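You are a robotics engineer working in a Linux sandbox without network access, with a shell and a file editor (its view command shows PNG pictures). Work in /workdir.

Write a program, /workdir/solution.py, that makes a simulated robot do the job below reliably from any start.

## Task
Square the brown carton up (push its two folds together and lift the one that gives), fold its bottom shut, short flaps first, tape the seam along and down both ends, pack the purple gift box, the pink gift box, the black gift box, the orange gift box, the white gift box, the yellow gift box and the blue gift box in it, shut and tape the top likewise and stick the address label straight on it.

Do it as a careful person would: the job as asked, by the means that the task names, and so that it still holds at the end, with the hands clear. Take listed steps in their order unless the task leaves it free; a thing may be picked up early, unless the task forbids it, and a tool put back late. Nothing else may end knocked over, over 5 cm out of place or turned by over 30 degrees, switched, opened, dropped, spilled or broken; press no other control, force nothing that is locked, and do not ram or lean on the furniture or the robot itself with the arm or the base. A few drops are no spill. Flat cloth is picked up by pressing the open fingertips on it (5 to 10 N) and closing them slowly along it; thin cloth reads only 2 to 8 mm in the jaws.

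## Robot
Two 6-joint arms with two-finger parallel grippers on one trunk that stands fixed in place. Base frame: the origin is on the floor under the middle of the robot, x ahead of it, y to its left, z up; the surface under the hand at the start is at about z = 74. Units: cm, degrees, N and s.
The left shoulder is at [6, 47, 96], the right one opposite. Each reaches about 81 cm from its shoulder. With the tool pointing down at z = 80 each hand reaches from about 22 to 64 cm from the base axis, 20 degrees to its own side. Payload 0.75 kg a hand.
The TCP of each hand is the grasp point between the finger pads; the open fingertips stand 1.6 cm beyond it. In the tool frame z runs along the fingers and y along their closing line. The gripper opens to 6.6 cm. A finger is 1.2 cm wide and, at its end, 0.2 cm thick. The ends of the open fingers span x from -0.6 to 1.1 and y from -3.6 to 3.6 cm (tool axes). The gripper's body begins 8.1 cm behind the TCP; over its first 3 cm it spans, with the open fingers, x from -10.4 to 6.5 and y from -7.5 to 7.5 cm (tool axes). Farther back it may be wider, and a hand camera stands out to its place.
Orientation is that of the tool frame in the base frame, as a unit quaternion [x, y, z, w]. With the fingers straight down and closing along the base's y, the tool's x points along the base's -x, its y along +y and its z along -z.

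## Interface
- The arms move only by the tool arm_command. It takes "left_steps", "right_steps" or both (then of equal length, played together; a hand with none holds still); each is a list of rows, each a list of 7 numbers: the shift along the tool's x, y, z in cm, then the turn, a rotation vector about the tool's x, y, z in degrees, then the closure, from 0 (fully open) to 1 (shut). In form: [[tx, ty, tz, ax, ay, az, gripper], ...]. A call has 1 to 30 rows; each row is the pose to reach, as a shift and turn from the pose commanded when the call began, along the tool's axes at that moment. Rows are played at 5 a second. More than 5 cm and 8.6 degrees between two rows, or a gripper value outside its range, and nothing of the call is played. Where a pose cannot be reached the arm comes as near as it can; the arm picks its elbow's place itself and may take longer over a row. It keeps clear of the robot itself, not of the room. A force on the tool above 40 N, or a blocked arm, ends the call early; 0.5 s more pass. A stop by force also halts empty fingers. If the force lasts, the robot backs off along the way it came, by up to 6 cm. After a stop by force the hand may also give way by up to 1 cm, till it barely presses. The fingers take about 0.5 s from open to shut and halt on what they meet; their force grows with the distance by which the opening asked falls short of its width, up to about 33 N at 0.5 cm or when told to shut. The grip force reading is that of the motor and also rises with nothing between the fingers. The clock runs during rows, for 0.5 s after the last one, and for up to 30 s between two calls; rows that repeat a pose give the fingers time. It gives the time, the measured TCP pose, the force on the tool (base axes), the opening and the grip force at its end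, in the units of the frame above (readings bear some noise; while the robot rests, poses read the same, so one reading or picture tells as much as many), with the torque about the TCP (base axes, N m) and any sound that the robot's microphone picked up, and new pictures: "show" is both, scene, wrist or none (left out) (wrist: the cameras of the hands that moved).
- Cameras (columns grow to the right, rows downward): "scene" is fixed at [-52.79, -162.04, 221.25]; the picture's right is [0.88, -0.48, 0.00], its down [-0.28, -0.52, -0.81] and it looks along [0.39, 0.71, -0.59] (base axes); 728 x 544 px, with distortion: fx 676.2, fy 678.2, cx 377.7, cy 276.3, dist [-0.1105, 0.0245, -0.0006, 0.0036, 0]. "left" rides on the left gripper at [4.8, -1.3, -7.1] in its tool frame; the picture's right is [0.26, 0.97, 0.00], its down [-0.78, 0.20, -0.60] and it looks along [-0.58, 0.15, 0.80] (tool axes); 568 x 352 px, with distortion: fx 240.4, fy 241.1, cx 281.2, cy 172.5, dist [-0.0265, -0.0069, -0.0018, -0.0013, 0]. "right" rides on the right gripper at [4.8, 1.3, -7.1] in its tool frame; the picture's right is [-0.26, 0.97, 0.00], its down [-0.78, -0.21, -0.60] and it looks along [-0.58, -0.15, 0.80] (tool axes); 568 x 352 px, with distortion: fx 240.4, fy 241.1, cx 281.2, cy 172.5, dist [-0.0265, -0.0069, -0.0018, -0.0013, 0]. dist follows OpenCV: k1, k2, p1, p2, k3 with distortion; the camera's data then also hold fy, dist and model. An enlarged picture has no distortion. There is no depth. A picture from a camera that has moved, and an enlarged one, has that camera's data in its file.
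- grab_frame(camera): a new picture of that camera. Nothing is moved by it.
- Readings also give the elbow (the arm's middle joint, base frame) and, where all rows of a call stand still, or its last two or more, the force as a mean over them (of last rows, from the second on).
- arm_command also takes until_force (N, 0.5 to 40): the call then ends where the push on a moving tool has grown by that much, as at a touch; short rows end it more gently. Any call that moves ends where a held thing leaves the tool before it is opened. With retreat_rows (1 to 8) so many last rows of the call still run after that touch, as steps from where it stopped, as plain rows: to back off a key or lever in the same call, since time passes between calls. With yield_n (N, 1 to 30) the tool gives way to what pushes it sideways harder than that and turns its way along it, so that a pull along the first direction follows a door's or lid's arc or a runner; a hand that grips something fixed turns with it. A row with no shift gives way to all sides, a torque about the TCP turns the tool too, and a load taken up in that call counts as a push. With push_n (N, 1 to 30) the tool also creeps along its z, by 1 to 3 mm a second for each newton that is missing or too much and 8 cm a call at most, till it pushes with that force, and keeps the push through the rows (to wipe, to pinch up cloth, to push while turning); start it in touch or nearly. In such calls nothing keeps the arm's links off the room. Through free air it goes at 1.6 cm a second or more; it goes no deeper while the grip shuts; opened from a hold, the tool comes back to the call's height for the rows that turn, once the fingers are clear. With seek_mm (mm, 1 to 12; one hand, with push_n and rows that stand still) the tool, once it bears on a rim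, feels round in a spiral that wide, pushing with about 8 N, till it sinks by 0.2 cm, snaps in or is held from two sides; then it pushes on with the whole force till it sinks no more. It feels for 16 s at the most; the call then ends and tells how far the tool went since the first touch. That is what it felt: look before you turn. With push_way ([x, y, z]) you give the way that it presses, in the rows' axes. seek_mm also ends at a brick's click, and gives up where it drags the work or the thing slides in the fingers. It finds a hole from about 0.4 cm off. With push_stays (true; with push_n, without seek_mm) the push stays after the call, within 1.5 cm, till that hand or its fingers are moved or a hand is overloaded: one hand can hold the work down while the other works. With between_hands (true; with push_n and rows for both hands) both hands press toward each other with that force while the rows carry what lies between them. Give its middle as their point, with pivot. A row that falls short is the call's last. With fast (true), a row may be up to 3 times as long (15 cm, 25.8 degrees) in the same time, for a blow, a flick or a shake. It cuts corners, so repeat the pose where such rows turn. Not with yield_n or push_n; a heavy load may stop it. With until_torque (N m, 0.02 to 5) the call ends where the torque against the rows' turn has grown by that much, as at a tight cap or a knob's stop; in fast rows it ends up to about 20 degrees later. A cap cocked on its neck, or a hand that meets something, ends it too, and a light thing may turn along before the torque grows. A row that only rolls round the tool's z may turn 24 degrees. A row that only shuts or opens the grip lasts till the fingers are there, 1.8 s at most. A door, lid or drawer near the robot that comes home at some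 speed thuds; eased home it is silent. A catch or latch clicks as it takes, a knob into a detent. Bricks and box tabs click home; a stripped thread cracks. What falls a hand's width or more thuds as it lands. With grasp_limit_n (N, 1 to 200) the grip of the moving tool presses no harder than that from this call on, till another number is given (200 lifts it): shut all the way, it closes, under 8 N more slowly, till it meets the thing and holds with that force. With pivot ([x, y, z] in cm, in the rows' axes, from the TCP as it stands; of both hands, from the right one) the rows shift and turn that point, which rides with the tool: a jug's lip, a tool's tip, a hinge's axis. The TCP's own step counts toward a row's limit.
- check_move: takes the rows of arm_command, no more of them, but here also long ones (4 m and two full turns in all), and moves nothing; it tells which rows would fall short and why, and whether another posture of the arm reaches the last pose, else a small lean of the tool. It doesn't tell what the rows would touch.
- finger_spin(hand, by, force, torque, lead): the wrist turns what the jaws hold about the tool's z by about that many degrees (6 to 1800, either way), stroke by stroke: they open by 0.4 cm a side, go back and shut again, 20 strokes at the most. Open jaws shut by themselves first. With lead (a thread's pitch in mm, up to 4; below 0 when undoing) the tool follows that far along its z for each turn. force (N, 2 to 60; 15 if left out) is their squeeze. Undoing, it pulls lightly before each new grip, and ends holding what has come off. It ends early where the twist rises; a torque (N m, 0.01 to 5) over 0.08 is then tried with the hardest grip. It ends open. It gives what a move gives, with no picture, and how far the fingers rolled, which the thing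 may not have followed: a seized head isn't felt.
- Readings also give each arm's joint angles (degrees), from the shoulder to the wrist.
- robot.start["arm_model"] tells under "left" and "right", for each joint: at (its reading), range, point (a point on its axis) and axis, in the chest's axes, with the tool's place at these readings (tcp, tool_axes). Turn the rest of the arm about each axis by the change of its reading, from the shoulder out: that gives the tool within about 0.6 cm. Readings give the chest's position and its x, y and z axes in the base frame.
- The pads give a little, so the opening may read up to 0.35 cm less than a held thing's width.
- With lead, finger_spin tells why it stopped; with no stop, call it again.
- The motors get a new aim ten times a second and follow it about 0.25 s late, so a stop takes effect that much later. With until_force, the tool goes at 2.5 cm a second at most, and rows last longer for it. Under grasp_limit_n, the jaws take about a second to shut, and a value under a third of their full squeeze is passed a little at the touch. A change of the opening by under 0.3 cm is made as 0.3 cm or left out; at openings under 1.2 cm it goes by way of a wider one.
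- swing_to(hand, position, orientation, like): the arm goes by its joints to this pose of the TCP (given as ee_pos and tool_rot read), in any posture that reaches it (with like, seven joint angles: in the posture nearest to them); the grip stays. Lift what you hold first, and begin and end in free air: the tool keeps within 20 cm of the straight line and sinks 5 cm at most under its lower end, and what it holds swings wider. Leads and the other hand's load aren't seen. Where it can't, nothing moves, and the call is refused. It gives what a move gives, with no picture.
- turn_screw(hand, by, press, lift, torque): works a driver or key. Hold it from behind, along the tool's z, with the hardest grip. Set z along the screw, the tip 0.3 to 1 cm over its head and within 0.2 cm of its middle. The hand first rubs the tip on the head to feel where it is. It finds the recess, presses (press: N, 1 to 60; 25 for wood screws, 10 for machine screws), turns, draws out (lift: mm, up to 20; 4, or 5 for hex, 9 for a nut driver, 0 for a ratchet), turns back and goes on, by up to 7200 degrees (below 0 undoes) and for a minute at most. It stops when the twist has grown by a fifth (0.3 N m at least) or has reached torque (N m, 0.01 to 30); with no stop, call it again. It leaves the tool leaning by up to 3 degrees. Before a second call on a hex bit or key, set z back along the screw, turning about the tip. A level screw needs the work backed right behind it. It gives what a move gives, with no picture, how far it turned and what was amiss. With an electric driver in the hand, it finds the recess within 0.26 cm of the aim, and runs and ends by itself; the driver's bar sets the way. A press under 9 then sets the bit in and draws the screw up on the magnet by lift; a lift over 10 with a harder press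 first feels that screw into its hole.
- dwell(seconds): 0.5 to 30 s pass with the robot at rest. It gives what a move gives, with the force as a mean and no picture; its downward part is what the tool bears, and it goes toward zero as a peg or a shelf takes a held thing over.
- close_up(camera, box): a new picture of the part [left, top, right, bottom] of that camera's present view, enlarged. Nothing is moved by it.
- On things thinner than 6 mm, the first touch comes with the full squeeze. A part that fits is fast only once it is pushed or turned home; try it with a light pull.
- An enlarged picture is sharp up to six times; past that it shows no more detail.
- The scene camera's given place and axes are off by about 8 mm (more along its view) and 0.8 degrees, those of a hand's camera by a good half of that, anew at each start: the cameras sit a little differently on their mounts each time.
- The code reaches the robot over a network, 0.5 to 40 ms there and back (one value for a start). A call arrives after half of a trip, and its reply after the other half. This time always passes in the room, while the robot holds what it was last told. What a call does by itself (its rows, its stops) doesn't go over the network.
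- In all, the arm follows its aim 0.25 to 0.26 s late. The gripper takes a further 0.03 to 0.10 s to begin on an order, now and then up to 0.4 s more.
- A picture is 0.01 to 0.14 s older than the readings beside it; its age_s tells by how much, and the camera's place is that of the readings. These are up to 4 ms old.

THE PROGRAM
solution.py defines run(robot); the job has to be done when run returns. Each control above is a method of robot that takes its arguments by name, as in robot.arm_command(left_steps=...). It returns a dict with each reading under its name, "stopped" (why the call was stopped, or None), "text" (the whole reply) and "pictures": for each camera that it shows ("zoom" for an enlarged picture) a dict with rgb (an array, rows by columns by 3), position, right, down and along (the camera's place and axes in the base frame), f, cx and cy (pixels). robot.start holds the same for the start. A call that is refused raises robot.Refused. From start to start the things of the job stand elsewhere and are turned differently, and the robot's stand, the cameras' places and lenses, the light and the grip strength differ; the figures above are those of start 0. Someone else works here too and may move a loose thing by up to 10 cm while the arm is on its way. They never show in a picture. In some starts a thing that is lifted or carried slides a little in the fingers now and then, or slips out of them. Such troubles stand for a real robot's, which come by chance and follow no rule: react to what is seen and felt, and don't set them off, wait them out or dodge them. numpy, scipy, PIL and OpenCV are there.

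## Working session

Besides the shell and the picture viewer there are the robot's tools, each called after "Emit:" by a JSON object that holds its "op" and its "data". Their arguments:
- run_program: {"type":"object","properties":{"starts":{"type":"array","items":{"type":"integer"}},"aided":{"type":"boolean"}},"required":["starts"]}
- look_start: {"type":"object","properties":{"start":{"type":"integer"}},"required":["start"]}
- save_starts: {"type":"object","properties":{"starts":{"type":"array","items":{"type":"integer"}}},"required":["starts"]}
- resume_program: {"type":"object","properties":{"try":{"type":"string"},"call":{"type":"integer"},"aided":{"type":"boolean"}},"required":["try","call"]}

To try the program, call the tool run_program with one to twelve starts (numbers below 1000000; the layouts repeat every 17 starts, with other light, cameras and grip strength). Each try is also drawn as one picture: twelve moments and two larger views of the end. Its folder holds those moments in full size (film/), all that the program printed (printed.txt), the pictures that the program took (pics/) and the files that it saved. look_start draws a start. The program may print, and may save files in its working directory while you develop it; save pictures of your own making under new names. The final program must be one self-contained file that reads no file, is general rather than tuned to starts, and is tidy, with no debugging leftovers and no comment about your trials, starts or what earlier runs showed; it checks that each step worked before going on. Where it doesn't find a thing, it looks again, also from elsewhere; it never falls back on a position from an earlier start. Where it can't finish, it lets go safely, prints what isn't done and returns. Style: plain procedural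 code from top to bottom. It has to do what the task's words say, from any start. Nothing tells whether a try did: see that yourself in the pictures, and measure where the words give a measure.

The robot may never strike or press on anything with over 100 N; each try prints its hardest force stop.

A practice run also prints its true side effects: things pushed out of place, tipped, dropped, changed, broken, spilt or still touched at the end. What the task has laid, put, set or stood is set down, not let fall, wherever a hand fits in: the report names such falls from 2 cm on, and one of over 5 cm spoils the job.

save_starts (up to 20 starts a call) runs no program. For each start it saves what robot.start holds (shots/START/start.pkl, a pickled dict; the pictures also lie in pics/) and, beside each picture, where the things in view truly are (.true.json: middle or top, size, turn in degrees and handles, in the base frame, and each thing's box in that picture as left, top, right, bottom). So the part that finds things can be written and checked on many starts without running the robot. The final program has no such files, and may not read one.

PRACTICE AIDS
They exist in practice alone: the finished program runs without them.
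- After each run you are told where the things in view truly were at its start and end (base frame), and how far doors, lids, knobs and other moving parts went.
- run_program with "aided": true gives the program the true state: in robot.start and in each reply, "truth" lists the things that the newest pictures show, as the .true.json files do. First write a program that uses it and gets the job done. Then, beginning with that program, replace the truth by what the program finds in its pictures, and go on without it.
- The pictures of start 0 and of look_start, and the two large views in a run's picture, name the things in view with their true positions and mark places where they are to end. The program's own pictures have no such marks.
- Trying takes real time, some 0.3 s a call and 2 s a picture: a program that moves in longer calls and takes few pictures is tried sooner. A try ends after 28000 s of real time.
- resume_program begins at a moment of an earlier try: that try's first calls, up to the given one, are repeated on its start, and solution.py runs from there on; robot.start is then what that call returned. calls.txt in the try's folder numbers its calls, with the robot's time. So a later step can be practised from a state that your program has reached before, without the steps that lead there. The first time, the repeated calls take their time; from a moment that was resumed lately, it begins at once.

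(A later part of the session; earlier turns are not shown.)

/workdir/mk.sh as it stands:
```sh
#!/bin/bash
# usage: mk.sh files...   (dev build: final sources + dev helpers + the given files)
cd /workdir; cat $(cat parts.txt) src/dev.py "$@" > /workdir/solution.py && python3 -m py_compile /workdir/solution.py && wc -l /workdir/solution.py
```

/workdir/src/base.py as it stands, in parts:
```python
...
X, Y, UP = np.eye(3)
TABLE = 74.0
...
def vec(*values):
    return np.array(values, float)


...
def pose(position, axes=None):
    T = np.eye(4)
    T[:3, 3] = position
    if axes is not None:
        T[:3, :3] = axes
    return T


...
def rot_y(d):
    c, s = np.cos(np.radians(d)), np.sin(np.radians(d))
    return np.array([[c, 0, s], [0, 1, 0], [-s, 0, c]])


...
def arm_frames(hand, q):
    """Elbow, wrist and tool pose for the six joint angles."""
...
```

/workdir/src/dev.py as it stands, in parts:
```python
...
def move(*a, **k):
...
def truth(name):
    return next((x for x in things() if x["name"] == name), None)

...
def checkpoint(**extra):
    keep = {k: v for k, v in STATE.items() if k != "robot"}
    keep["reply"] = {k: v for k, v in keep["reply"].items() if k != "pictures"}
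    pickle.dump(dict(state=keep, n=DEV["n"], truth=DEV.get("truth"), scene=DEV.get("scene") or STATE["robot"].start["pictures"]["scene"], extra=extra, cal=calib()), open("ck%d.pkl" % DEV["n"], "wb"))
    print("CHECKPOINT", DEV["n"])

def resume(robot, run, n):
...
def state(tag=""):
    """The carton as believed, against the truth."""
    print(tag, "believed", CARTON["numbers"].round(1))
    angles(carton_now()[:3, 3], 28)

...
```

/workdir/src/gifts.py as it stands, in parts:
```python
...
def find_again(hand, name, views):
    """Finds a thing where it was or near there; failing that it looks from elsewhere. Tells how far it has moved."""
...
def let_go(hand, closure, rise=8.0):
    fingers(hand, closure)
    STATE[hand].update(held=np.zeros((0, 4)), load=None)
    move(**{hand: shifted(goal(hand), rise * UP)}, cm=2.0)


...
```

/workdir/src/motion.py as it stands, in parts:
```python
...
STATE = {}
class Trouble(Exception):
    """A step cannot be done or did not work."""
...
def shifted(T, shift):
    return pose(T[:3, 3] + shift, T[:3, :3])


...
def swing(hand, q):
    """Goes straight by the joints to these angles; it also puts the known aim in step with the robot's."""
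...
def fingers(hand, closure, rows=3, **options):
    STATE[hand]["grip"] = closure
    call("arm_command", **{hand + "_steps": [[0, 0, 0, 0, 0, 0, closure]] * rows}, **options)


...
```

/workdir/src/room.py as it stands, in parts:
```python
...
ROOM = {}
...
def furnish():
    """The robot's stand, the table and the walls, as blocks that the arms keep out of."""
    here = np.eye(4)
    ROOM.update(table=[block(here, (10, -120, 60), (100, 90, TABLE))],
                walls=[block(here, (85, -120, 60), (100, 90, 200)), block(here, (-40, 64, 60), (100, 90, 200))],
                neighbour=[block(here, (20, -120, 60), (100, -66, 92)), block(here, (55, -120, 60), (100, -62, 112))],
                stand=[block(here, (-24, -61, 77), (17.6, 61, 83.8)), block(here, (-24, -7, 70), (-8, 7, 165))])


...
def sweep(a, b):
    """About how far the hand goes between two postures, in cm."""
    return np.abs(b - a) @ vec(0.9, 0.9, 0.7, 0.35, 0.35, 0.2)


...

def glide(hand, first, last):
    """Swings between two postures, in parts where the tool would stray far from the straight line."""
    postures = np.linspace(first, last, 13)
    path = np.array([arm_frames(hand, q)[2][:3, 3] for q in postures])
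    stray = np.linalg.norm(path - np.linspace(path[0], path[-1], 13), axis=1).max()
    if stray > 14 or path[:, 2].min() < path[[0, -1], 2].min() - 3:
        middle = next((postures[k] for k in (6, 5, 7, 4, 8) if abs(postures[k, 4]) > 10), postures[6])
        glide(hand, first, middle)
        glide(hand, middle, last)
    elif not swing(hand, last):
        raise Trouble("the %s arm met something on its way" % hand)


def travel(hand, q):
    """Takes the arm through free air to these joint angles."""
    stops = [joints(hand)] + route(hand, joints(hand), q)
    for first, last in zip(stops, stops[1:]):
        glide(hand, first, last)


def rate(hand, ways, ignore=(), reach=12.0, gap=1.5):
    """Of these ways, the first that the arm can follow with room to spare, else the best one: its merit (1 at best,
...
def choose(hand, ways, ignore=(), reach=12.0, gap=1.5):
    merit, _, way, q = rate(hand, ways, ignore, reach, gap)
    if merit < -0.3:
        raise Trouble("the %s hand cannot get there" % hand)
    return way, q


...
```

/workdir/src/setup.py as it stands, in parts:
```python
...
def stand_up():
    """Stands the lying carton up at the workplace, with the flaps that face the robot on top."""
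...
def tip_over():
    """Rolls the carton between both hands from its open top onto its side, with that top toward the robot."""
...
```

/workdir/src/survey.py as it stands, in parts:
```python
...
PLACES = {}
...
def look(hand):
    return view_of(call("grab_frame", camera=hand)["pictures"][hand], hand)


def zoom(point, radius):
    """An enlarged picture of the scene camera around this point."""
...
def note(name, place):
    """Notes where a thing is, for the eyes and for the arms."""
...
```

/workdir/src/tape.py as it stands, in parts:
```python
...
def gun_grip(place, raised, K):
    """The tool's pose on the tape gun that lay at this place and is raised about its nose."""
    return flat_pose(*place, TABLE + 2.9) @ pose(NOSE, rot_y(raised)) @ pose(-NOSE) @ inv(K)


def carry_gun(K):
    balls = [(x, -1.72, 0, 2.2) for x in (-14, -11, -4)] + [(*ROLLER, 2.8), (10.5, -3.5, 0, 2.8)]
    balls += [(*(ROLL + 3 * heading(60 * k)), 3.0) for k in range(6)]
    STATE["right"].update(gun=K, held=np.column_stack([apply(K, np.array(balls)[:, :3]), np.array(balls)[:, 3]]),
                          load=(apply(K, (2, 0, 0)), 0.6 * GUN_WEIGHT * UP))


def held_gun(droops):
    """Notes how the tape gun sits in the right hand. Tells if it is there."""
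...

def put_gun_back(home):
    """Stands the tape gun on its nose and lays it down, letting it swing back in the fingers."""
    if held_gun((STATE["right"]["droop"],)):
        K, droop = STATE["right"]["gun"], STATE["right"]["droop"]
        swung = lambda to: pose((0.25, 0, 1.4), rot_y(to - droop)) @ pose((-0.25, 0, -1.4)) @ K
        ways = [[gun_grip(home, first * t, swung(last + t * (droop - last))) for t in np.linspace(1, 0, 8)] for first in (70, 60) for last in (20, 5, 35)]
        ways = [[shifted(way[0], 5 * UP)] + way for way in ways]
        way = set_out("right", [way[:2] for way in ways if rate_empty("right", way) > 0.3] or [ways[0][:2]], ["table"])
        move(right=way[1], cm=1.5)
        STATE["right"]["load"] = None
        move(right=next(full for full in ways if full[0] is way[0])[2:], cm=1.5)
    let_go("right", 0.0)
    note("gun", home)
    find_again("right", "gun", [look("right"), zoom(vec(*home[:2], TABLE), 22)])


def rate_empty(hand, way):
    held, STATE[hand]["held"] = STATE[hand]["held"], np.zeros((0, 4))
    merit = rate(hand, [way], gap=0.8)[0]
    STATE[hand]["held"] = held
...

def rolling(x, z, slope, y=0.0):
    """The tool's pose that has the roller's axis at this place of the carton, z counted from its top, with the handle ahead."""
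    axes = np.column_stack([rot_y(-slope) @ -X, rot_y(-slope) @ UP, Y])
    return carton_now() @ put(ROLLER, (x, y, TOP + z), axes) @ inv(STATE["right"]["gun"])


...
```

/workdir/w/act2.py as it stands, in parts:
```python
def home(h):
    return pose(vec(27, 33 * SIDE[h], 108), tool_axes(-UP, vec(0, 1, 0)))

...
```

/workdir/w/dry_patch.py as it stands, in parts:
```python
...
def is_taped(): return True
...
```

```bash
cd /workdir; cat src/survey.py; cat w/dry.py | head -80
```

```text
# ---------------------------------------------------------------- looking and finding

GIFTS = ("purple", "pink", "black", "orange", "white", "yellow", "blue")
MODELS = dict({name: gift_solids for name in GIFTS}, carton=flat_solids, gun=lying_gun_solids, feeder=feeder_solids, easel=easel_solids)
PLACES = {}
GREY = vec(-0.18, 0.28)
TINTS = dict(purple=(0.19, 0.86, -0.3), pink=(0.18, 0.42, 0.2), black=(-0.15, 0.27, -1.0), orange=(0.42, -0.55, -0.25),
             white=(-0.19, 0.3, 0.4), yellow=(-0.13, -0.6, 0.2), blue=(-0.4, 0.8, -0.1))
OUTLINES = dict(gun=(5.0, range(-180, 180, 4), 1.0), feeder=(7.4, range(-180, 180, 4), 0.95), carton=(1.1, range(-130, -49, 2), 0.7))
RIG_SPREAD = vec(0.8, 0.8, 1.5, 0.9, 0.9, 0.9, *[0.4, 0.4, 0.6, 2.0, 2.0, 2.2, 0.6, 0.4, 0.3, 0.4, 0.4, 0.7, 0.6, 0.6, 0.6] * 2)
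CELL = 0.25
PLAN = np.stack(np.meshgrid(np.arange(16, 84, CELL), np.arange(-66, 60, CELL), [0.0], indexing="ij"), -1)[:, :, 0]


def look(hand):
    return view_of(call("grab_frame", camera=hand)["pictures"][hand], hand)


def zoom(point, radius):
    """An enlarged picture of the scene camera around this point."""
    whole = dict(STATE["scene"], eye=eye_of(STATE["scene"]))
    size = vec(*whole["rgb"].shape[1::-1])
    half = np.minimum(size / size[1] * radius * scale_at(whole, point), size / 2 - 1)
    middle = np.clip(project(whole, point)[0], half, size - 1 - half)
    box = np.round([middle - half, middle + half]).astype(int).ravel().tolist()
    return view_of(call("close_up", camera="scene", box=box)["pictures"]["zoom"])


def peek(hand, target, bearing=0.0, tilt=15.0, roll=0.0, distance=30.0):
    """Aims the hand's camera at the target, leaning `tilt` toward a bearing counted from the shoulder's, and takes a picture."""
    outward = bearing_of(target - SHOULDER[hand])
    ways = []
    for share, more, further in [(s, m, f) for s, m in ((1, 0), (0.6, 0), (0.6, 15), (0.3, 30), (0, 45)) for f in (0, -5, 6)]:
        along = unit(lean(heading(outward + bearing * SIDE[hand]), tilt * share) + heading(outward) * np.tan(np.radians(more)))
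        point = MOUNT[hand][:3, 3] + unit((-0.25, 0, 1)) * (distance + further)
        ways.append([put(point, target, facing(hand, target, along, roll * SIDE[hand]))])
    set_out(hand, ways, reach=8.0, gap=BERTH)
    return look(hand)


def stand_aside(hand, points):
    """Parks the arm where it hides the fewest of these points from the scene camera."""
    eye, gaps = eye_of(STATE["scene"])[:3, 3], gauge(hand)
    lines = (points - eye) / np.linalg.norm(points - eye, axis=1)[:, None]

    def cost(q):
        balls = arm_balls(hand, q)
        centres = balls[:, :3] - eye
        covered = ((centres ** 2).sum(1) - (lines @ centres.T) ** 2 < balls[:, 3] ** 2).any(1)
        return covered.mean() + sweep(joints(hand), q) / 2000

    parks = [vec(waist, shoulder, pitch - shoulder, 0, 175 - pitch, 0) for waist in (-30, -10, 10, 35)
             for shoulder in (-50, -25, 0) for pitch in (60, 80, 100)]
    travel(hand, min((q for q in parks if gaps(q).min() > BERTH), key=cost, default=joints(hand)))


def landmarks(view):
    """The lines of sight, in the camera's frame, of small features in the picture, and a code for each."""
    grey = cv2.createCLAHE(2.0, (4, 4)).apply(cv2.cvtColor(view["rgb"], cv2.COLOR_RGB2GRAY))
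    free = cv2.resize(cv2.erode((view["arms"] > 900).astype(np.uint8), None), grey.shape[::-1], interpolation=cv2.INTER_NEAREST)
    points, codes = cv2.SIFT_create(900, contrastThreshold=0.02, enable_precise_upscale=True).detectAndCompute(grey, free)
    return rays(dict(view, eye=np.eye(4)), [point.pt for point in points]), np.sqrt(codes / codes.sum(1)[:, None])


def crossings(views, pairs, lines):
    """For pairs of lines of sight: by how many pixels they miss each other, how far out, and where."""
    eyes, focals = (np.array(values)[pairs] for values in zip(*[(view["eye"], min(view["focal"][0], 600)) for view in views]))
    ways, base = np.einsum("nkij,nkj->nki", eyes[..., :3, :3], lines), eyes[:, 1, :3, 3] - eyes[:, 0, :3, 3]
    across = np.cross(ways[:, 0], ways[:, 1])
    sines = np.linalg.norm(across, axis=1) + 1e-9
    ranges = np.einsum("nki,ni->nk", np.cross(base[:, None], ways[:, ::-1]), across) / sines[:, None] ** 2
    gaps = (base * across).sum(1) / sines / (np.linalg.norm(ranges / focals, axis=1) + 1e-9)
    return gaps, ranges, eyes[:, 0, :3, 3] + ranges[:, :1] * ways[:, 0]


def pair_up(views):
    """The features that two views share: the numbers of the views, and the two lines of sight."""
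    marks, found = [landmarks(view) for view in views], []
    for i, (lines, codes) in enumerate(marks):
        for j, (other_lines, other_codes) in enumerate(marks[:i] if views[i]["hand"] else []):
            unlike = 1 - codes @ other_codes.T
            best, least = unlike.argmin(1), np.partition(unlike, 1, axis=1)
            sure = (least[:, 0] < 0.64 * least[:, 1]) & (unlike.argmin(0)[best] == np.arange(len(codes)))
            found += [(i, j, *lines[k], *other_lines[best[k]]) for k in np.flatnonzero(sure)]
    pairs, lines = np.array(found)[:, :2].astype(int), np.array(found)[:, 2:].reshape(-1, 2, 3)
    gaps, ranges, points = crossings(views, pairs, lines)
    keep = (np.abs(gaps) < 40) & (ranges > 8).all(1) & (np.abs(points - (55, -10, 88)) < (50, 100, 35)).all(1)
    return pairs[keep], lines[keep]


def rig(views, errors):
    """Puts these errors of the scene camera, the arms and their cameras into force."""
    mount_cameras()
    MOUNT["scene"] = STATE["scene"]["given"] @ nudge(errors[:6]) @ inv(STATE["scene"]["given"])
    for hand, numbers in zip(HANDS, errors[6:36].reshape(2, 15)):
        STATE[hand]["offsets"], MOUNT[hand] = numbers[:6], MOUNT[hand] @ nudge(numbers[9:])
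        SHOULDER[hand] = SHOULDER_PLAN * (1, SIDE[hand], 1) + numbers[6:9]
    for view in views:
        view["eye"] = eye_of(view)


def plan_edges(views, height, others, cells):
    """The edges that the views agree on at this height over the table, on a part of the plan."""
    points, sums, weights = PLAN[cells] + (TABLE + height) * UP, 0.0, 3.0
    for view in views:
        pixels, seen = sight(view, points.reshape(-1, 3))
        coarse = points[::3, ::3]
        behind = hidden(coarse.reshape(-1, 3), view["eye"][:3, 3], others, skin=-0.3).reshape(coarse.shape[:2])
        seen = seen.reshape(points.shape[:2]) & ~behind.repeat(3, 0).repeat(3, 1)[:len(points), :points.shape[1]]
        offsets = view["eye"][:3, 3] - points
        sharpness = np.minimum(view["focal"][0] * offsets[..., 2] / (offsets ** 2).sum(2), 5).astype(np.float32)
        weight = cv2.erode(seen.astype(np.uint8), np.ones((7, 7))) * sharpness ** 2
        sums = sums + edge_maps(sample(view["tone"], pixels.reshape(points.shape[:2] + (2,))), 1) * weight
        weights = weights + weight
    return sums / weights / 255


def spot(views, model, height, yaws, others, near=(50, 0), reach=70, count=1):
    """The likeliest places of a thing, by the outline of its top faces at about this height; each with its score."""
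    rims = [(a, b) for solid in model(0, 0, 0) for a, b in zip(solid.reshape(-1, 3), np.roll(solid, -1, 1).reshape(-1, 3))
            if abs(a[2] - TABLE - height) + abs(b[2] - TABLE - height) < 1.6]
    marks = np.array([(a + (b - a) * (k + 0.5) / n, b - a) for a, b in rims for n in [int(np.ceil(np.linalg.norm(b - a) / 0.9))] for k in range(n)])
    rim = int(np.linalg.norm(marks[:, 0, :2], axis=1).max() / CELL) + 2
    middle = (np.asarray(near[:2]) - PLAN[0, 0, :2]) / CELL
    cells = tuple(slice(max(0, int(m - reach / CELL) - rim), int(m + reach / CELL) + rim) for m in middle)
    maps = np.pad(plan_edges(views, height, others, cells), ((0, 0), (rim, rim), (rim, rim)))
    rows, columns = PLAN[cells].shape[:2]
    best, headings = np.zeros((rows, columns)), np.zeros((rows, columns))
    for yaw in yaws:
        points, along = (marks @ rot_z(yaw).T).transpose(1, 0, 2)
        scores = sum(maps[sector, i:i + rows, j:j + columns]
                     for sector, (i, j, _) in zip(sectors_of(along[:, 1::-1]), np.round(points / CELL).astype(int) + rim)) / len(marks)
        best, headings = np.maximum(best, scores), np.where(scores > best, yaw, headings)
    best[np.linalg.norm(PLAN[cells][..., :2] - near[:2], axis=2) > reach] = 0
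    found = []
    for _ in range(count):
        cell = np.unravel_index(best.argmax(), best.shape)
        found.append((vec(*PLAN[cells][cell][:2], headings[cell]), best[cell]))
        best[np.linalg.norm(PLAN[cells] - PLAN[cells][cell], axis=2) < 4] = 0
    return found


def seeing(views, place, others=()):
    """The views that show this place best."""
    point = vec(*place[:2], TABLE + 3.9)
    views = [view for view in views if sight(view, point)[1][0] and not hidden(point[None], view["eye"][:3, 3], others)[0]]
    return sorted(views, key=lambda view: -scale_at(view, point) * unit(view["eye"][:3, 3] - point)[2])[:6]


def tints_at(view, points):
    """Redness, blueness and lightness at those of these points that show, and whether each is free of glare."""
    pixels, seen = sight(view, points)
    colours = view["tone"][pixels[seen, 1].round().astype(int), pixels[seen, 0].round().astype(int)] ** 2
    logs = np.log(colours + 4)
    return np.column_stack([logs[:, 0] - logs[:, 1], logs[:, 2] - logs[:, 1], logs.mean(1)]), colours.max(1, initial=0) < 250


def is_brown(tints):
    return (tints[:, 0] > 0.03) & (tints[:, 1] < -0.12)


def gift_tint(views, place, others):
    """The tint of a gift box, set against the table's."""
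    T, found, weights = flat_pose(*place), [], []
    skin = [rot_z(90 * k) @ point for k in range(4) for point in ((1.8, 1.8, 3.8), (1.9, 0, 3.8), (2.5, -1.3, 2.4), (2.5, 1.3, 2.4))]
    for view in views:
        points = apply(T, skin)
        tints, fair = tints_at(view, points[~hidden(points, view["eye"][:3, 3], gift_solids(*place) + list(others))])
        table = tints_at(view, PLAN[30:200:8, 56:-56:8].reshape(-1, 3) + TABLE * UP)[0]
        brown = table[is_brown(table)]
        found.append(tints - (np.median(brown, 0) if len(brown) > 10 else vec(0.2, -0.35, 5.0)))
        weights.append(0.15 + fair)
    return np.average(np.vstack(found), 0, np.concatenate(weights))


def unlikeness(tint, colour):
    """How far a tint is from the colour, which may show paler or deeper."""
    hue, light = np.array(TINTS[colour][:2]) - GREY, TINTS[colour][2]
    depth = np.clip((tint[:2] - GREY) @ hue / (hue @ hue), 0.6, 1.6)
    off = (tint[:2] - GREY - depth * hue) / (0.07 + 0.1 * depth * np.linalg.norm(hue))
    return np.sqrt(off @ off + ((tint[2] - light) / 0.35) ** 2)


def find_gifts(views, names, others, near=(50, 0), reach=70):
    """The places of those of these gift boxes that show."""
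    boxes = []
    for rough, score in spot(views, gift_solids, GIFT[2], range(0, 90, 6), others, near, reach, len(names) + 5):
        best = seeing(views, rough, others)
        if best and score > 0.25:
            place, _, share = fit_edges(best, lambda x: gift_solids(*x), rough, (1, 1, 10), (4, 3, 2), others=others)
            boxes.append((place, score + share, gift_tint(best, place, others)))
    merits = np.array([[score - 0.12 * unlikeness(tint, name) for _, score, tint in boxes] + [0.8] * len(names) for name in names])
    return {names[i]: boxes[k][0] for i, k in zip(*linear_sum_assignment(merits, maximize=True)) if k < len(boxes)}


def find(views, name, others, near=(50, 0), reach=70, yaws=None):
    """The place of the tape gun, the feeder, the flat carton or the easel, or None."""
    height, turns, least = OUTLINES[name]
    found = []
    for rough, score in spot(views, MODELS[name], height, yaws or turns, others, near, reach, 3):
        place, _, share = fit_edges(views, lambda x: MODELS[name](*x), rough, (1, 1, 5), (4, 3, 2), others=others)
        found.append((score + share, place, score))
    merit, place, _ = max(found, key=lambda item: item[0])
    return place if merit > least else None


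def find_things(views):
    """Notes the places of the things that show, the large ones first, since they hide the others."""
    rough = search(views, easel_solids, varied(vec(68, -4, 0), 2, range(-24, 25, 4)), 16, 1.5)[0]
    rough = search(views, easel_solids, varied(rough, 2, range(-3, 4)), 2, 0.5)[0]
    PLACES.clear()
    PLACES["easel"] = fit_edges(views, lambda x: easel_solids(*x), rough, (1, 1, 3))[0]
    for name in ("feeder", "gun", "carton"):
        others = solids_at(PLACES) + ROOM["stand"]
        PLACES.update(find_gifts(views, GIFTS, others) if name == "carton" else {})
        place = find(views, name, others)
        PLACES.update({} if place is None else {name: place})


def solids_at(places):
    return [solid for name, place in places.items() for solid in MODELS[name](*place)]


def calibrate(views):
    """Learns how the arms and the cameras are off from what the views share, finds the things, and fits all of it at once."""
    errors = np.zeros(36)
    rig(views, errors)
    pairs, lines = pair_up(views)

    def misses(numbers):
        rig(views, numbers)
        return crossings(views, pairs, lines)[0]

    def model(numbers):
        rig(views, numbers)
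        PLACES.update(zip(list(PLACES), numbers[36:].reshape(-1, 3)))
        return solids_at(PLACES)

    for width in (20, 12, 8, 5, 3, 2, 1.5, 1, 1):
        errors = improve(misses, errors, np.zeros(36), RIG_SPREAD, 2 / (width ** 2 + 1), [width] * 4)[0]
    rig(views, errors)
    find_things(views)
    places = np.concatenate(list(PLACES.values()))
    return fit_edges(views, model, np.concatenate([errors, places]), np.concatenate([RIG_SPREAD, [3, 3, 5] * len(PLACES)]),
                     (4, 3, 2, 2), others=ROOM["stand"], ties=lambda: crossings(views, pairs, lines)[0])[2]


def front_edge(views):
    """How far ahead of the robot the table's top begins."""
    rows = PLAN[:90:2, 160:-160:8] + TABLE * UP
    brown = [np.concatenate([is_brown(tints_at(view, row[~hidden(row, view["eye"][:3, 3], ROOM["stand"] + solids_at(PLACES))])[0])
                             for view in views]) for row in rows]
    balance = np.cumsum([0.0] + [0.5 - row.mean() if len(row) else 0.0 for row in brown])
    return rows[0, 0, 0] + 2 * CELL * balance.argmax()


def note(name, place):
    """Notes where a thing is, for the eyes and for the arms."""
    PLACES[name] = place
    ROOM[name], T = MODELS[name](*place), flat_pose(*place[:3])
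    if name == "gun":
        ROOM[name] = [block(T, (-15.4, -3, 0), (-2, -0.4, 4.6)), block(T, (9, -6.4, 0), (15.4, -0.5, 5.6))]
        ROOM[name] += [block(T @ pose(ROLL, rot_z(30 * k)), (-5.3, -1.5, 0), (5.3, 1.5, 5.4)) for k in range(6)]
    if name == "easel":
        ROOM[name].append(block(T, (7, -21, 0), (15, 21, 13)))


def survey():
    """Looks at the table from many sides, finds everything and learns how the arms and cameras are off."""
    ROOM["unseen"] = [block(np.eye(4), (10, -90, 70), (90, 60, TABLE + 8)), block(pose((57, 0, TABLE), rot_y(26)), (0, -38, 0), (20, 28, 32))]
    for hand in HANDS:
        stand_aside(hand, PLAN[28:228:16, 46:-30:16].reshape(-1, 3) + TABLE * UP)
    views = [view_of(call("grab_frame", camera="scene")["pictures"]["scene"])]
    views += [zoom(vec(x, y, TABLE + 2), 23) for x, y in ((42, 35), (42, 0), (50, -38))]
    styles = ((0, 5, 0), (0, 25, -60), (70, 35, 70), (150, 25, 100), (-60, 30, 20), (-70, 30, -100), (0, 25, 0), (100, 35, -70))
    spots = dict(left=((30, 36), (50, 42), (36, 28), (42, 32), (52, 18), (40, 10), (38, 0), (34, 14)),
                 right=((32, -46), (62, -42), (44, -42), (48, -46), (56, -18), (42, -14), (38, -4), (36, -20)))
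    for hand in HANDS:
        park = joints(hand)
        views += [peek(hand, vec(*spot_, TABLE + 2), *style) for spot_, style in zip(spots[hand], styles)]
        travel(hand, park)
    for more in ((), ((64, 40), (70, -42), (26, 20), (26, -30)), ((70, 25), (56, -55), (40, 50), (28, -2), (56, 5))):
        for hand in HANDS:
            park = joints(hand)
            views += [peek(hand, vec(x, y, TABLE + 2), tilt=25) for x, y in more if y * SIDE[hand] > 0]
            travel(hand, park) if more else None
        if calibrate(views) > 0.4 and len(PLACES) == len(MODELS):
            break
    else:
        raise Trouble("could not make out the %s" % (", ".join(name for name in MODELS if name not in PLACES) or "table"))
    del ROOM["unseen"]
    STATE["edge"] = front_edge(views)
    for name, place in PLACES.items():
        note(name, place)
    for hand in HANDS:
        swing(hand, joints(hand))
"""Dry run of solution.py against an ideal robot: dry.py 'code' start..."""
import sys, os, pickle, glob, time, copy, numpy as np
sys.path.insert(0, "/workdir"); os.makedirs("/tmp/dry", exist_ok=True); os.chdir("/tmp/dry")
import solution as S
class R:
    class Refused(Exception): pass
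    def __getattr__(s, name):
        def f(**k):
            r = dict(S.STATE["reply"]); r["stopped"] = None; return r
        return f
S.joints = lambda h: S.STATE[h]["q"]
S.opening = lambda h: 5.0 if S.STATE[h]["grip"] == 1 and S.STATE.get("gift") else 6.6 * (1 - S.STATE[h]["grip"])
S.angles = S.snap = S.dzoom = S.look = S.zoom = S.show = S.checkpoint = S.truth = lambda *a, **k: None
S.find_again = lambda *a, **k: 0.0
S.held_gift = lambda h, K: K
_take, _set = S.take_gift, S.set_gift
def take(*a, **k): S.STATE["gift"] = True; return _take(*a, **k)
def set_(*a, **k):
    r = _set(*a, **k); S.STATE["gift"] = False; return r
S.take_gift, S.set_gift = take, set_
_choose = S.choose
def choose(hand, ways, *a, **k):
    m, n, way, q = S.rate(hand, ways, *a, **k)
    if m < S.DEV.get("tell", 0.5): print("   [%s %s merit %.2f #%s q %s]" % (sys._getframe(2).f_code.co_name, hand, m, n, None if q is None else q.round().astype(int)))
    if m < -0.3: raise S.Trouble("the %s hand cannot get there" % hand)
    return way, q
S.choose = choose
if os.path.exists("/workdir/w/dry_patch.py"): exec(open("/workdir/w/dry_patch.py").read(), S.__dict__)
def layout(s):
    c = pickle.load(open("/workdir/w/lay/%d.pkl" % s, "rb"))
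    S.STATE.clear(); S.STATE["robot"] = R(); st = pickle.load(open("/workdir/shots/%d/start.pkl" % s, "rb")); S.STATE["reply"] = st
    for h in S.HANDS:
        q = np.delete(st[h + "_joint angles"], 2); T = S.arm_frames(h, q)[2]
        S.STATE[h] = dict(offsets=np.zeros(6), grip=0.0, load=None, held=np.zeros((0, 4)), slack=np.zeros(6), q=q, goal=T, aim=T)
    S.CARTON.update(lying=True, bottom=False, numbers=np.zeros(8)); S.ROOM.clear(); S.PLACES.clear(); S.mount_cameras(); S.furnish(); S.STATE["edge"] = c["edge"]; S.DEV["n"] = 0
    S.STATE["scene"] = S.view_of.__globals__["_view_of"](st["pictures"]["scene"])
    for n, p in c["places"].items(): S.note(n, p)
def from_ck(run, n):
    c = pickle.load(open(glob.glob("/workdir/runs/%03d_*/ck%d.pkl" % (run, n))[0], "rb")); S.DEV["start"] = str(s)
    S.resume(R(), run, n); S.furnish()
S.from_ck = from_ck
starts = [int(a) for a in sys.argv[2:]] or sorted(int(f.split("/")[-1][:-4]) for f in glob.glob("/workdir/w/lay/*.pkl"))
for s in starts:
    layout(s); t = time.process_time(); print("start", s, end=" ")
    try: exec(sys.argv[1], S.__dict__); print("ok", S.DEV["n"], "calls %.0fs" % (time.process_time() - t))
    except S.Trouble as e:
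        import traceback; print("TROUBLE", e, [f.name for f in traceback.extract_tb(e.__traceback__)][2:])
```

```bash
cd /workdir; cat > w/e47.py <<'E'

def trial(robot):
    resume(robot, 84, 225); furnish(); STATE["right"]["droop"] = 147.8
    print(PLACES.keys(), ROOM.keys())
    put_gun_back(vec(45.4, -31, -23)); print(PLACES["gun"], truth("tape gun")); checkpoint()
    print(is_taped()); checkpoint()
    tip_over(); state("tipped"); checkpoint()
    stand_up(); state("stood"); checkpoint()
E
./mk.sh w/e47.py; cat lp.sh pm.sh; ls runs/084_start15 | head -30; tail -3 runs/084_start15/calls.txt
```

```text
1928 /workdir/solution.py
#!/bin/bash
d=$(ls -d /workdir/runs/* | tail -1); echo $d; cut -c1-${1:-260} $d/printed.txt | grep -v '^ *$'
#!/bin/bash
# usage: pm.sh cols scale names...   (mosaic from the last run)
d=$(ls -d /workdir/runs/* | tail -1); c=$1; s=$2; shift 2
rm -f /workdir/w/m.png; cd $d; python3 /workdir/w/mos.py $c $s $(for n in "$@"; do ls $n.png; done)
calls.txt
ck221.pkl
ck225.pkl
film
film.png
l190.pkl
l190.png
l196.pkl
l196.png
l210.pkl
l210.png
l223.pkl
l223.png
l225.pkl
l225.png
log.pkl
pics
printed.txt
r189.pkl
r189.png
solution.py
z191.pkl
z191.png
z197.pkl
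z197.png
z211.pkl
z211.png
z221.pkl
z221.png
223 366.8 s grab_frame
224 369.4 s swing_to
225 369.4 s grab_frame
```

Emit:
{"op": "resume_program", "data": {"try": "084_start15", "call": 225, "aided": true}}

```text
start 15: the program ran to its end; ended at 370 s after 4 calls; force stops 0; side effects: order gun is still touched; picture: runs/085_start15/film.png
truly, at the start (base frame, cm): purple gift box middle [44.2, 43.7, 75.9], turned 147.0 degrees; brown carton inside top [36.7, 9.8, 82.8], turned -62.0 degrees; pink gift box middle [31.4, 39.9, 75.9], turned -76.0 degrees; black gift box middle [35.4, 30.9, 75.9], turned 38.0 degrees; orange gift box middle [43.5, 31.7, 75.9], turned -176.0 degrees; white gift box middle [56.0, -49.5, 75.9], turned 161.0 degrees; yellow gift box middle [36.6, -50.0, 75.9], turned 69.0 degrees; blue gift box middle [75.6, -32.7, 75.9], turned -15.0 degrees; address label middle [61.0, 25.5, 81.5], turned -52.0 degrees; brown carton left bottom flap middle [31.1, 10.8, 74.9], turned to 0.0 degrees (shut 90.0, open 0.0); brown carton left wall middle [39.0, 14.9, 74.9], turned to 2.0 degrees (shut 90.0, open 0.0); brown carton front bottom flap middle [32.3, 7.5, 74.2], turned to 0.0 degrees (shut 90.0, open 0.0); brown carton left top flap middle [47.0, 19.1, 74.9], turned to 0.0 degrees (shut 90.0, open 0.0); brown carton back bottom flap middle [40.2, -7.6, 75.2], turned to 0.0 degrees (shut 90.0, open 0.0); brown carton front top flap middle [49.0, 16.2, 74.2], turned to 0.0 degrees (shut 90.0, open 0.0); brown carton right bottom flap middle [42.2, -10.5, 74.5], turned to -0.0 degrees (shut 90.0, open 0.0)
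truly, at the end (base frame, cm): brown carton middle [29.4, -8.3, 87.6], turned -47.0 degrees; purple gift box middle [44.2, 43.7, 75.9], turned 147.0 degrees; brown carton inside top [35.8, -2.4, 92.1], turned -47.0 degrees; black gift box middle [51.4, 51.8, 75.9], turned 6.0 degrees; orange gift box middle [35.4, 51.8, 75.9], turned -170.0 degrees; white gift box middle [56.0, -49.5, 75.9], turned 161.0 degrees; yellow gift box middle [36.6, -50.0, 75.9], turned 69.0 degrees; blue gift box middle [75.6, -32.7, 75.9], turned -15.0 degrees; address label middle [61.0, 25.5, 81.5], turned -52.0 degrees; red tape gun middle [52.6, -21.7, 104.5], turned 133.0 degrees; brown carton back bottom flap middle [39.4, 0.1, 92.7], turned to 90.4 degrees (shut 90.0, open 0.0); brown carton front bottom flap middle [32.6, -5.3, 92.7], turned to 90.4 degrees (shut 90.0, open 0.0); brown carton right bottom flap middle [41.5, -8.3, 91.7], turned to 98.6 degrees (shut 90.0, open 0.0); brown carton back wall middle [42.6, 3.1, 87.6], turned to 92.3 degrees (shut 90.0, open 0.0); brown carton right wall middle [44.3, -11.5, 87.6], turned to 87.7 degrees (shut 90.0, open 0.0); brown carton front top flap middle [29.5, -8.2, 78.3], turned to 1.0 degrees (shut 90.0, open 0.0)
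truly, parts that move: brown carton left bottom flap turns from 90 (shut) to 0 (open) degrees: 0 at the start, 0 to 0 on the way, 0 at the end; brown carton left wall turns from 90 (shut) to 0 (open) degrees: 2 at the start, 2 to 2 on the way, 2 at the end; brown carton front bottom flap turns from 90 (shut) to 0 (open) degrees: 0 at the start, 0 to 90.5 on the way, 90.4 at the end; brown carton left top flap turns from 90 (shut) to 0 (open) degrees: 0 at the start, 0 to 0 on the way, 0 at the end; brown carton back bottom flap turns from 90 (shut) to 0 (open) degrees: 0 at the start, 0 to 90.5 on the way, 90.4 at the end; brown carton front top flap turns from 90 (shut) to 0 (open) degrees: 0 at the start, 0 to 1.1 on the way, 1 at the end; brown carton right bottom flap turns from 90 (shut) to 0 (open) degrees: -0 at the start, -0 to 98.7 on the way, 98.6 at the end; brown carton right wall turns from 90 (shut) to 0 (open) degrees: 87.7 at the start, 87.7 to 87.7 on the way, 87.7 at the end
dict_keys(['easel', 'feeder', 'purple', 'pink', 'white', 'yellow', 'blue', 'orange', 'black']) dict_keys(['table', 'walls', 'neighbour', 'stand', 'easel', 'feeder', 'purple', 'pink', 'white', 'yellow', 'blue', 'orange', 'black', 'near', 'far', 'lefthand', 'righthand'])
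gun [149.3   1.1   1.2  -1.5  -6.8] [0.24 0.05 0.06 0.41 0.11] 0.67
TROUBLE 228 it found no way there; nothing moved
```

```bash
cd /workdir; sed -i 's/walls=\[block(here, (85/room=[block(here, (85/' src/room.py; grep -n "room=" src/room.py; cat w/dry_patch.py; tail -5 runs/085_start15/calls.txt; ./mk.sh; OMP_NUM_THREADS=1 python3 w/dry.py '
from_ck(84,225); STATE["right"]["droop"]=149; carry_gun(gun_in_tool(149.3,1.1,1.2,-1.5,-6.8)); held_gun=lambda d: True
_sw=swing
def swing(h,q):
    print(joints(h).round(), "->", q.round(), at(h)[:3,3].round(), arm_frames(h,q)[2][:3,3].round()); return _sw(h,q)
put_gun_back(vec(45.4,-31,-23))' 15
```

```text
28:                room=[block(here, (85, -120, 60), (100, 90, 200)), block(here, (-40, 64, 60), (100, 90, 200))],
def fit_carton(views, reach, unsure): return CARTON["numbers"], 1.0
_both = set_out_both
def set_out_both(ways, ignore=(), reach=12.0, gap=1.5):
    try: out = _both(ways, ignore, reach, gap)
    except Trouble:
        print([[round(rate(h, [w], (*ignore, other(h)), reach, gap)[0], 1) for w in ways[h]] for h in HANDS]); raise
    if DEV.get("tell", 0.5) > 0.9: print("   pair", [(next(i for i, w in enumerate(ways[h]) if w is o), round(rate(h, [o], (*ignore, other(h)), reach, gap)[0], 1)) for h, o in zip(HANDS, out)])
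    return out
_aside = move_aside
def move_aside(name, busy): _aside(name, busy); print("(%s->%s)" % (name, PLACES[name][:2]), end=" ")
def lag(hand, point=None): return vec(0, 0, 0.4)
_route = route
def why(hand, q, ignore=()):
    names = [n for n, s in ROOM.items() if n not in ignore for _ in s] + ["arm"]
    g = gauge(hand, ignore)(q)
    return [(names[i], round(float(g[i]), 1)) for i in np.argsort(g)[:3]]
def route(hand, first, last):
    try: return _route(hand, first, last)
    except Trouble:
        print("\n  route", hand, first.round(), why(hand, first), last.round(), why(hand, last), "other", joints(other(hand)).round()); raise
def trace(hand, way, ignore=(), every=2):
    for q, m in arm_postures(hand, way[0]):
        print(" posture")
        for k, T in enumerate(way):
            q, m = posture(hand, T, q)
            if k % every == 0 or k == len(way) - 1: print("  ", k, q.round().astype(int), round(m), why(hand, q, ignore)[:2])
_sq = squaring_place
def squaring_place():
    p = _sq()
    if far_off(p): print("[slide %s->%s]" % (PLACES["carton"].round(), p.round()), end=" ")
    return p
def held_gun(droops): carry_gun(gun_in_tool(DEV.get("droop", 145))); STATE["right"]["droop"] = DEV.get("droop", 145); return True
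_open = opening
def opening(h): return 2.2 if h == "right" and STATE[h]["grip"] == 1 and sys._getframe(1).f_code.co_name == "take_gun" else _open(h)
import sys
def is_taped(): return True
roll = _roll
def roller_lag(): return vec(0, 0, 1.7)
def glance(): pass
_insp = inspect
def inspect(*a, **k):
    import io, contextlib
    with contextlib.redirect_stdout(io.StringIO()): return _insp(*a, **k)
224 369.4 s swing_to
225 369.4 s grab_frame
226 369.4 s grab_frame
227 369.6 s grab_frame
228 369.8 s close_up
1920 /workdir/solution.py
start 15    [put_gun_back right merit -1.17 #0 q [ 31   8 119  74 -54 -44]]
TROUBLE the right hand cannot get there ['put_gun_back', 'set_out', 'choose']
```

```bash
cd /workdir; OMP_NUM_THREADS=1 python3 w/dry.py '
from_ck(84,225); STATE["right"]["droop"]=droop=149.3; K=gun_in_tool(149.3,1.1,1.2,-1.5,-6.8); carry_gun(K); home=vec(45.4,-31,-23)
print(joints("left").round(), joints("right").round(), CARTON)
swung = lambda to: pose((0.25, 0, 1.4), rot_y(to - droop)) @ pose((-0.25, 0, -1.4)) @ K
for first in (70,60,45):
  for last in (20,):
    way=[gun_grip(home, first * t, swung(last + t * (droop - last))) for t in np.linspace(1, 0, 8)]
    print(first,last,[T[:3,3].round() for T in way[::3]], [T[:3,2].round(1) for T in way[::3]]); trace("right",way,["table"],every=3)
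' 15
```

```text
start 15 [58. 15. 66.  0. 79. -1.] [ 12.   7.  87.  50.  46. -40.] {'lying': False, 'bottom': False, 'numbers': array([ 36.41,  -2.25, -49.72,   2.17,  90.  ,  90.  ,  97.37,  99.14])}
70 20 [array([ 53., -36.,  98.]), array([ 43., -32.,  93.]), array([ 38., -30.,  83.])] [array([ 0.9, -0.3, -0.2]), array([ 0.8, -0.2, -0.6]), array([ 0.5, -0.1, -0.9])]
 posture
   0 [  31   15  122 -112   57  147] 28 [('gun', -1.7), ('white', 2.3)]
   3 [ 41   3 132 -82  42 127] 46 [('gun', -3.0), ('gun', -2.2)]
   6 [ 40  11 132 -52  29 102] 46 [('gun', -3.2), ('walls', 4.1)]
   7 [ 38  17 130 -39  25  88] 48 [('gun', -2.4), ('gun', 2.3)]
 posture
   0 [ 31  15 122  68 -57 -33] 48 [('gun', -1.7), ('white', 2.3)]
   3 [ 41   3 132  98 -42 -53] 46 [('gun', -3.0), ('gun', -2.2)]
   6 [ 40  11 132 128 -29 -78] 46 [('gun', -3.2), ('walls', 4.1)]
   7 [ 38  17 130 141 -25 -92] 34 [('gun', -2.4), ('gun', 2.3)]
60 20 [array([ 49., -35.,  96.]), array([ 42., -32.,  91.]), array([ 37., -30.,  82.])] [array([ 0.9, -0.4, -0. ]), array([ 0.8, -0.2, -0.5]), array([ 0.5, -0.1, -0.9])]
 posture
   0 [  38   20  128 -117   74  159] 16 [('gun', -2.7), ('white', 2.3)]
   3 [ 46   7 136 -92  49 142] 33 [('gun', -3.4), ('gun', -2.0)]
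   6 [ 42  12 133 -57  29 109] 45 [('gun', -2.5), ('walls', 4.1)]
   7 [ 38  17 130 -39  25  88] 48 [('gun', -2.4), ('gun', 2.3)]
 posture
   0 [ 38  20 128  63 -74 -21] 31 [('gun', -2.7), ('white', 2.3)]
   3 [ 46   7 136  88 -49 -38] 42 [('gun', -3.4), ('gun', -2.0)]
   6 [ 42  12 133 123 -29 -71] 45 [('gun', -2.5), ('walls', 4.1)]
   7 [ 38  17 130 141 -25 -92] 34 [('gun', -2.4), ('gun', 2.3)]
45 20 [array([ 44., -33.,  93.]), array([ 40., -31.,  88.]), array([ 37., -30.,  81.])] [array([ 0.9, -0.3,  0.2]), array([ 0.9, -0.3, -0.4]), array([ 0.5, -0.1, -0.8])]
 posture
   0 [  46   35  131 -116   98  173] 2 [('gun', -3.0), ('gun', 0.7)]
   3 [  53   17  139 -100   62  159] 16 [('gun', -3.6), ('gun', -1.5)]
   6 [ 43  13 134 -65  29 118] 44 [('gun', -2.5), ('walls', 4.1)]
   7 [ 38  17 130 -39  25  88] 48 [('gun', -2.4), ('gun', 2.3)]
 posture
   0 [ 46  35 131  64 -98  -7] 7 [('gun', -3.0), ('gun', 0.7)]
   3 [ 53  17 139  80 -62 -21] 39 [('gun', -3.6), ('gun', -1.5)]
   6 [ 43  13 134 115 -29 -62] 44 [('gun', -2.5), ('walls', 4.1)]
   7 [ 38  17 130 141 -25 -92] 34 [('gun', -2.4), ('gun', 2.3)]
ok 225 calls 0s
```

```bash
cd /workdir; sed -i 's/    S.resume(R(), run, n); S.furnish()/    S.ROOM.clear(); S.PLACES.clear(); S.resume(R(), run, n); S.furnish(); S.expect() if "near" in S.ROOM else None/' w/dry.py;  OMP_NUM_THREADS=1 python3 w/dry.py '
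from_ck(84,225); STATE["right"]["droop"]=149; carry_gun(gun_in_tool(149.3,1.1,1.2,-1.5,-6.8)); held_gun=lambda d: True
_sw=swing
def swing(h,q):
    print(joints(h).round(), "->", q.round(), at(h)[:3,3].round(), arm_frames(h,q)[2][:3,3].round()); print(np.array([arm_frames(h,x)[2][:3,3] for x in np.linspace(joints(h),q,5)]).round()); return _sw(h,q)
put_gun_back(vec(45.4,-31,-23))' 15
```

```text
start 15 [ 12.   7.  87.  50.  46. -40.] -> [ 31.   8. 119.  74. -54. -44.] [ 55. -25. 113.] [ 53. -36. 103.]
[[ 55. -25. 113.]
 [ 58. -25. 111.]
 [ 59. -27. 108.]
 [ 58. -31. 105.]
 [ 53. -36. 103.]]
ok 230 calls 0s
```

```bash
cd /workdir; python3 - <<'E'
import re
p='src/room.py'; s=open(p).read()
old=s[s.index('def glide('):s.index('def travel(')]
new='''def glide(hand, first, last):
    """Swings between two postures; in parts where the tool would stray far from the straight line, or the robot finds no way."""
    postures = np.linspace(first, last, 13)
    path = np.array([arm_frames(hand, q)[2][:3, 3] for q in postures])
    stray = np.linalg.norm(path - np.linspace(path[0], path[-1], 13), axis=1).max()
    if stray < 14 and path[:, 2].min() > path[[0, -1], 2].min() - 3:
        try:
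            if swing(hand, last):
                return
            raise Trouble("the %s arm met something on its way" % hand)
        except STATE["robot"].Refused:
            print("refused", first.round(), last.round())
            if sweep(first, last) < 15:
                move(**{hand: [arm_frames(hand, q)[2] for q in postures[3::3]]})
                return
    middle = next((postures[k] for k in (6, 5, 7, 4, 8) if abs(postures[k, 4]) > 10), postures[6])
    glide(hand, first, middle)
    glide(hand, middle, last)


'''
open(p,'w').write(s.replace(old,new))
p='src/tape.py'; s=open(p).read()
old=s[s.index('def put_gun_back('):s.index('def rolling(')]
new='''def put_gun_back(home):
    """Stands the tape gun on its nose and lays it down, letting it swing back in the fingers."""
    if held_gun((STATE["right"]["droop"],)):
        K, droop = STATE["right"]["gun"], STATE["right"]["droop"]
        swung = lambda to: pose((0.25, 0, 1.4), rot_y(to - droop)) @ pose((-0.25, 0, -1.4)) @ K
        ways = [[gun_grip(home, first * t, swung(last + t * (droop - last))) for t in np.linspace(1, 0, 8)] for first in (70, 60) for last in (20, 5, 35)]
        STATE["right"]["held"] = np.zeros((0, 4))
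        way, q = choose("right", [[shifted(way[0], 5 * UP)] + way for way in ways], gap=0.8)
        carry_gun(K)
        travel("right", q)
        move(right=way[1], cm=1.5)
        STATE["right"]["load"] = None
        move(right=way[2:], cm=1.5)
    let_go("right", 0.0)
    note("gun", home)
    find_again("right", "gun", [look("right"), zoom(vec(*home[:2], TABLE), 22)])


'''
open(p,'w').write(s.replace(old,new))
E
sed -i 's/resume(robot, 84, 225); furnish();/resume(robot, 84, 225); furnish(); expect();/; /PLACES.keys/d; s/truth("tape gun")/truth("red tape gun")/' w/e47.py; ./mk.sh w/e47.py
```

```text
1929 /workdir/solution.py
```

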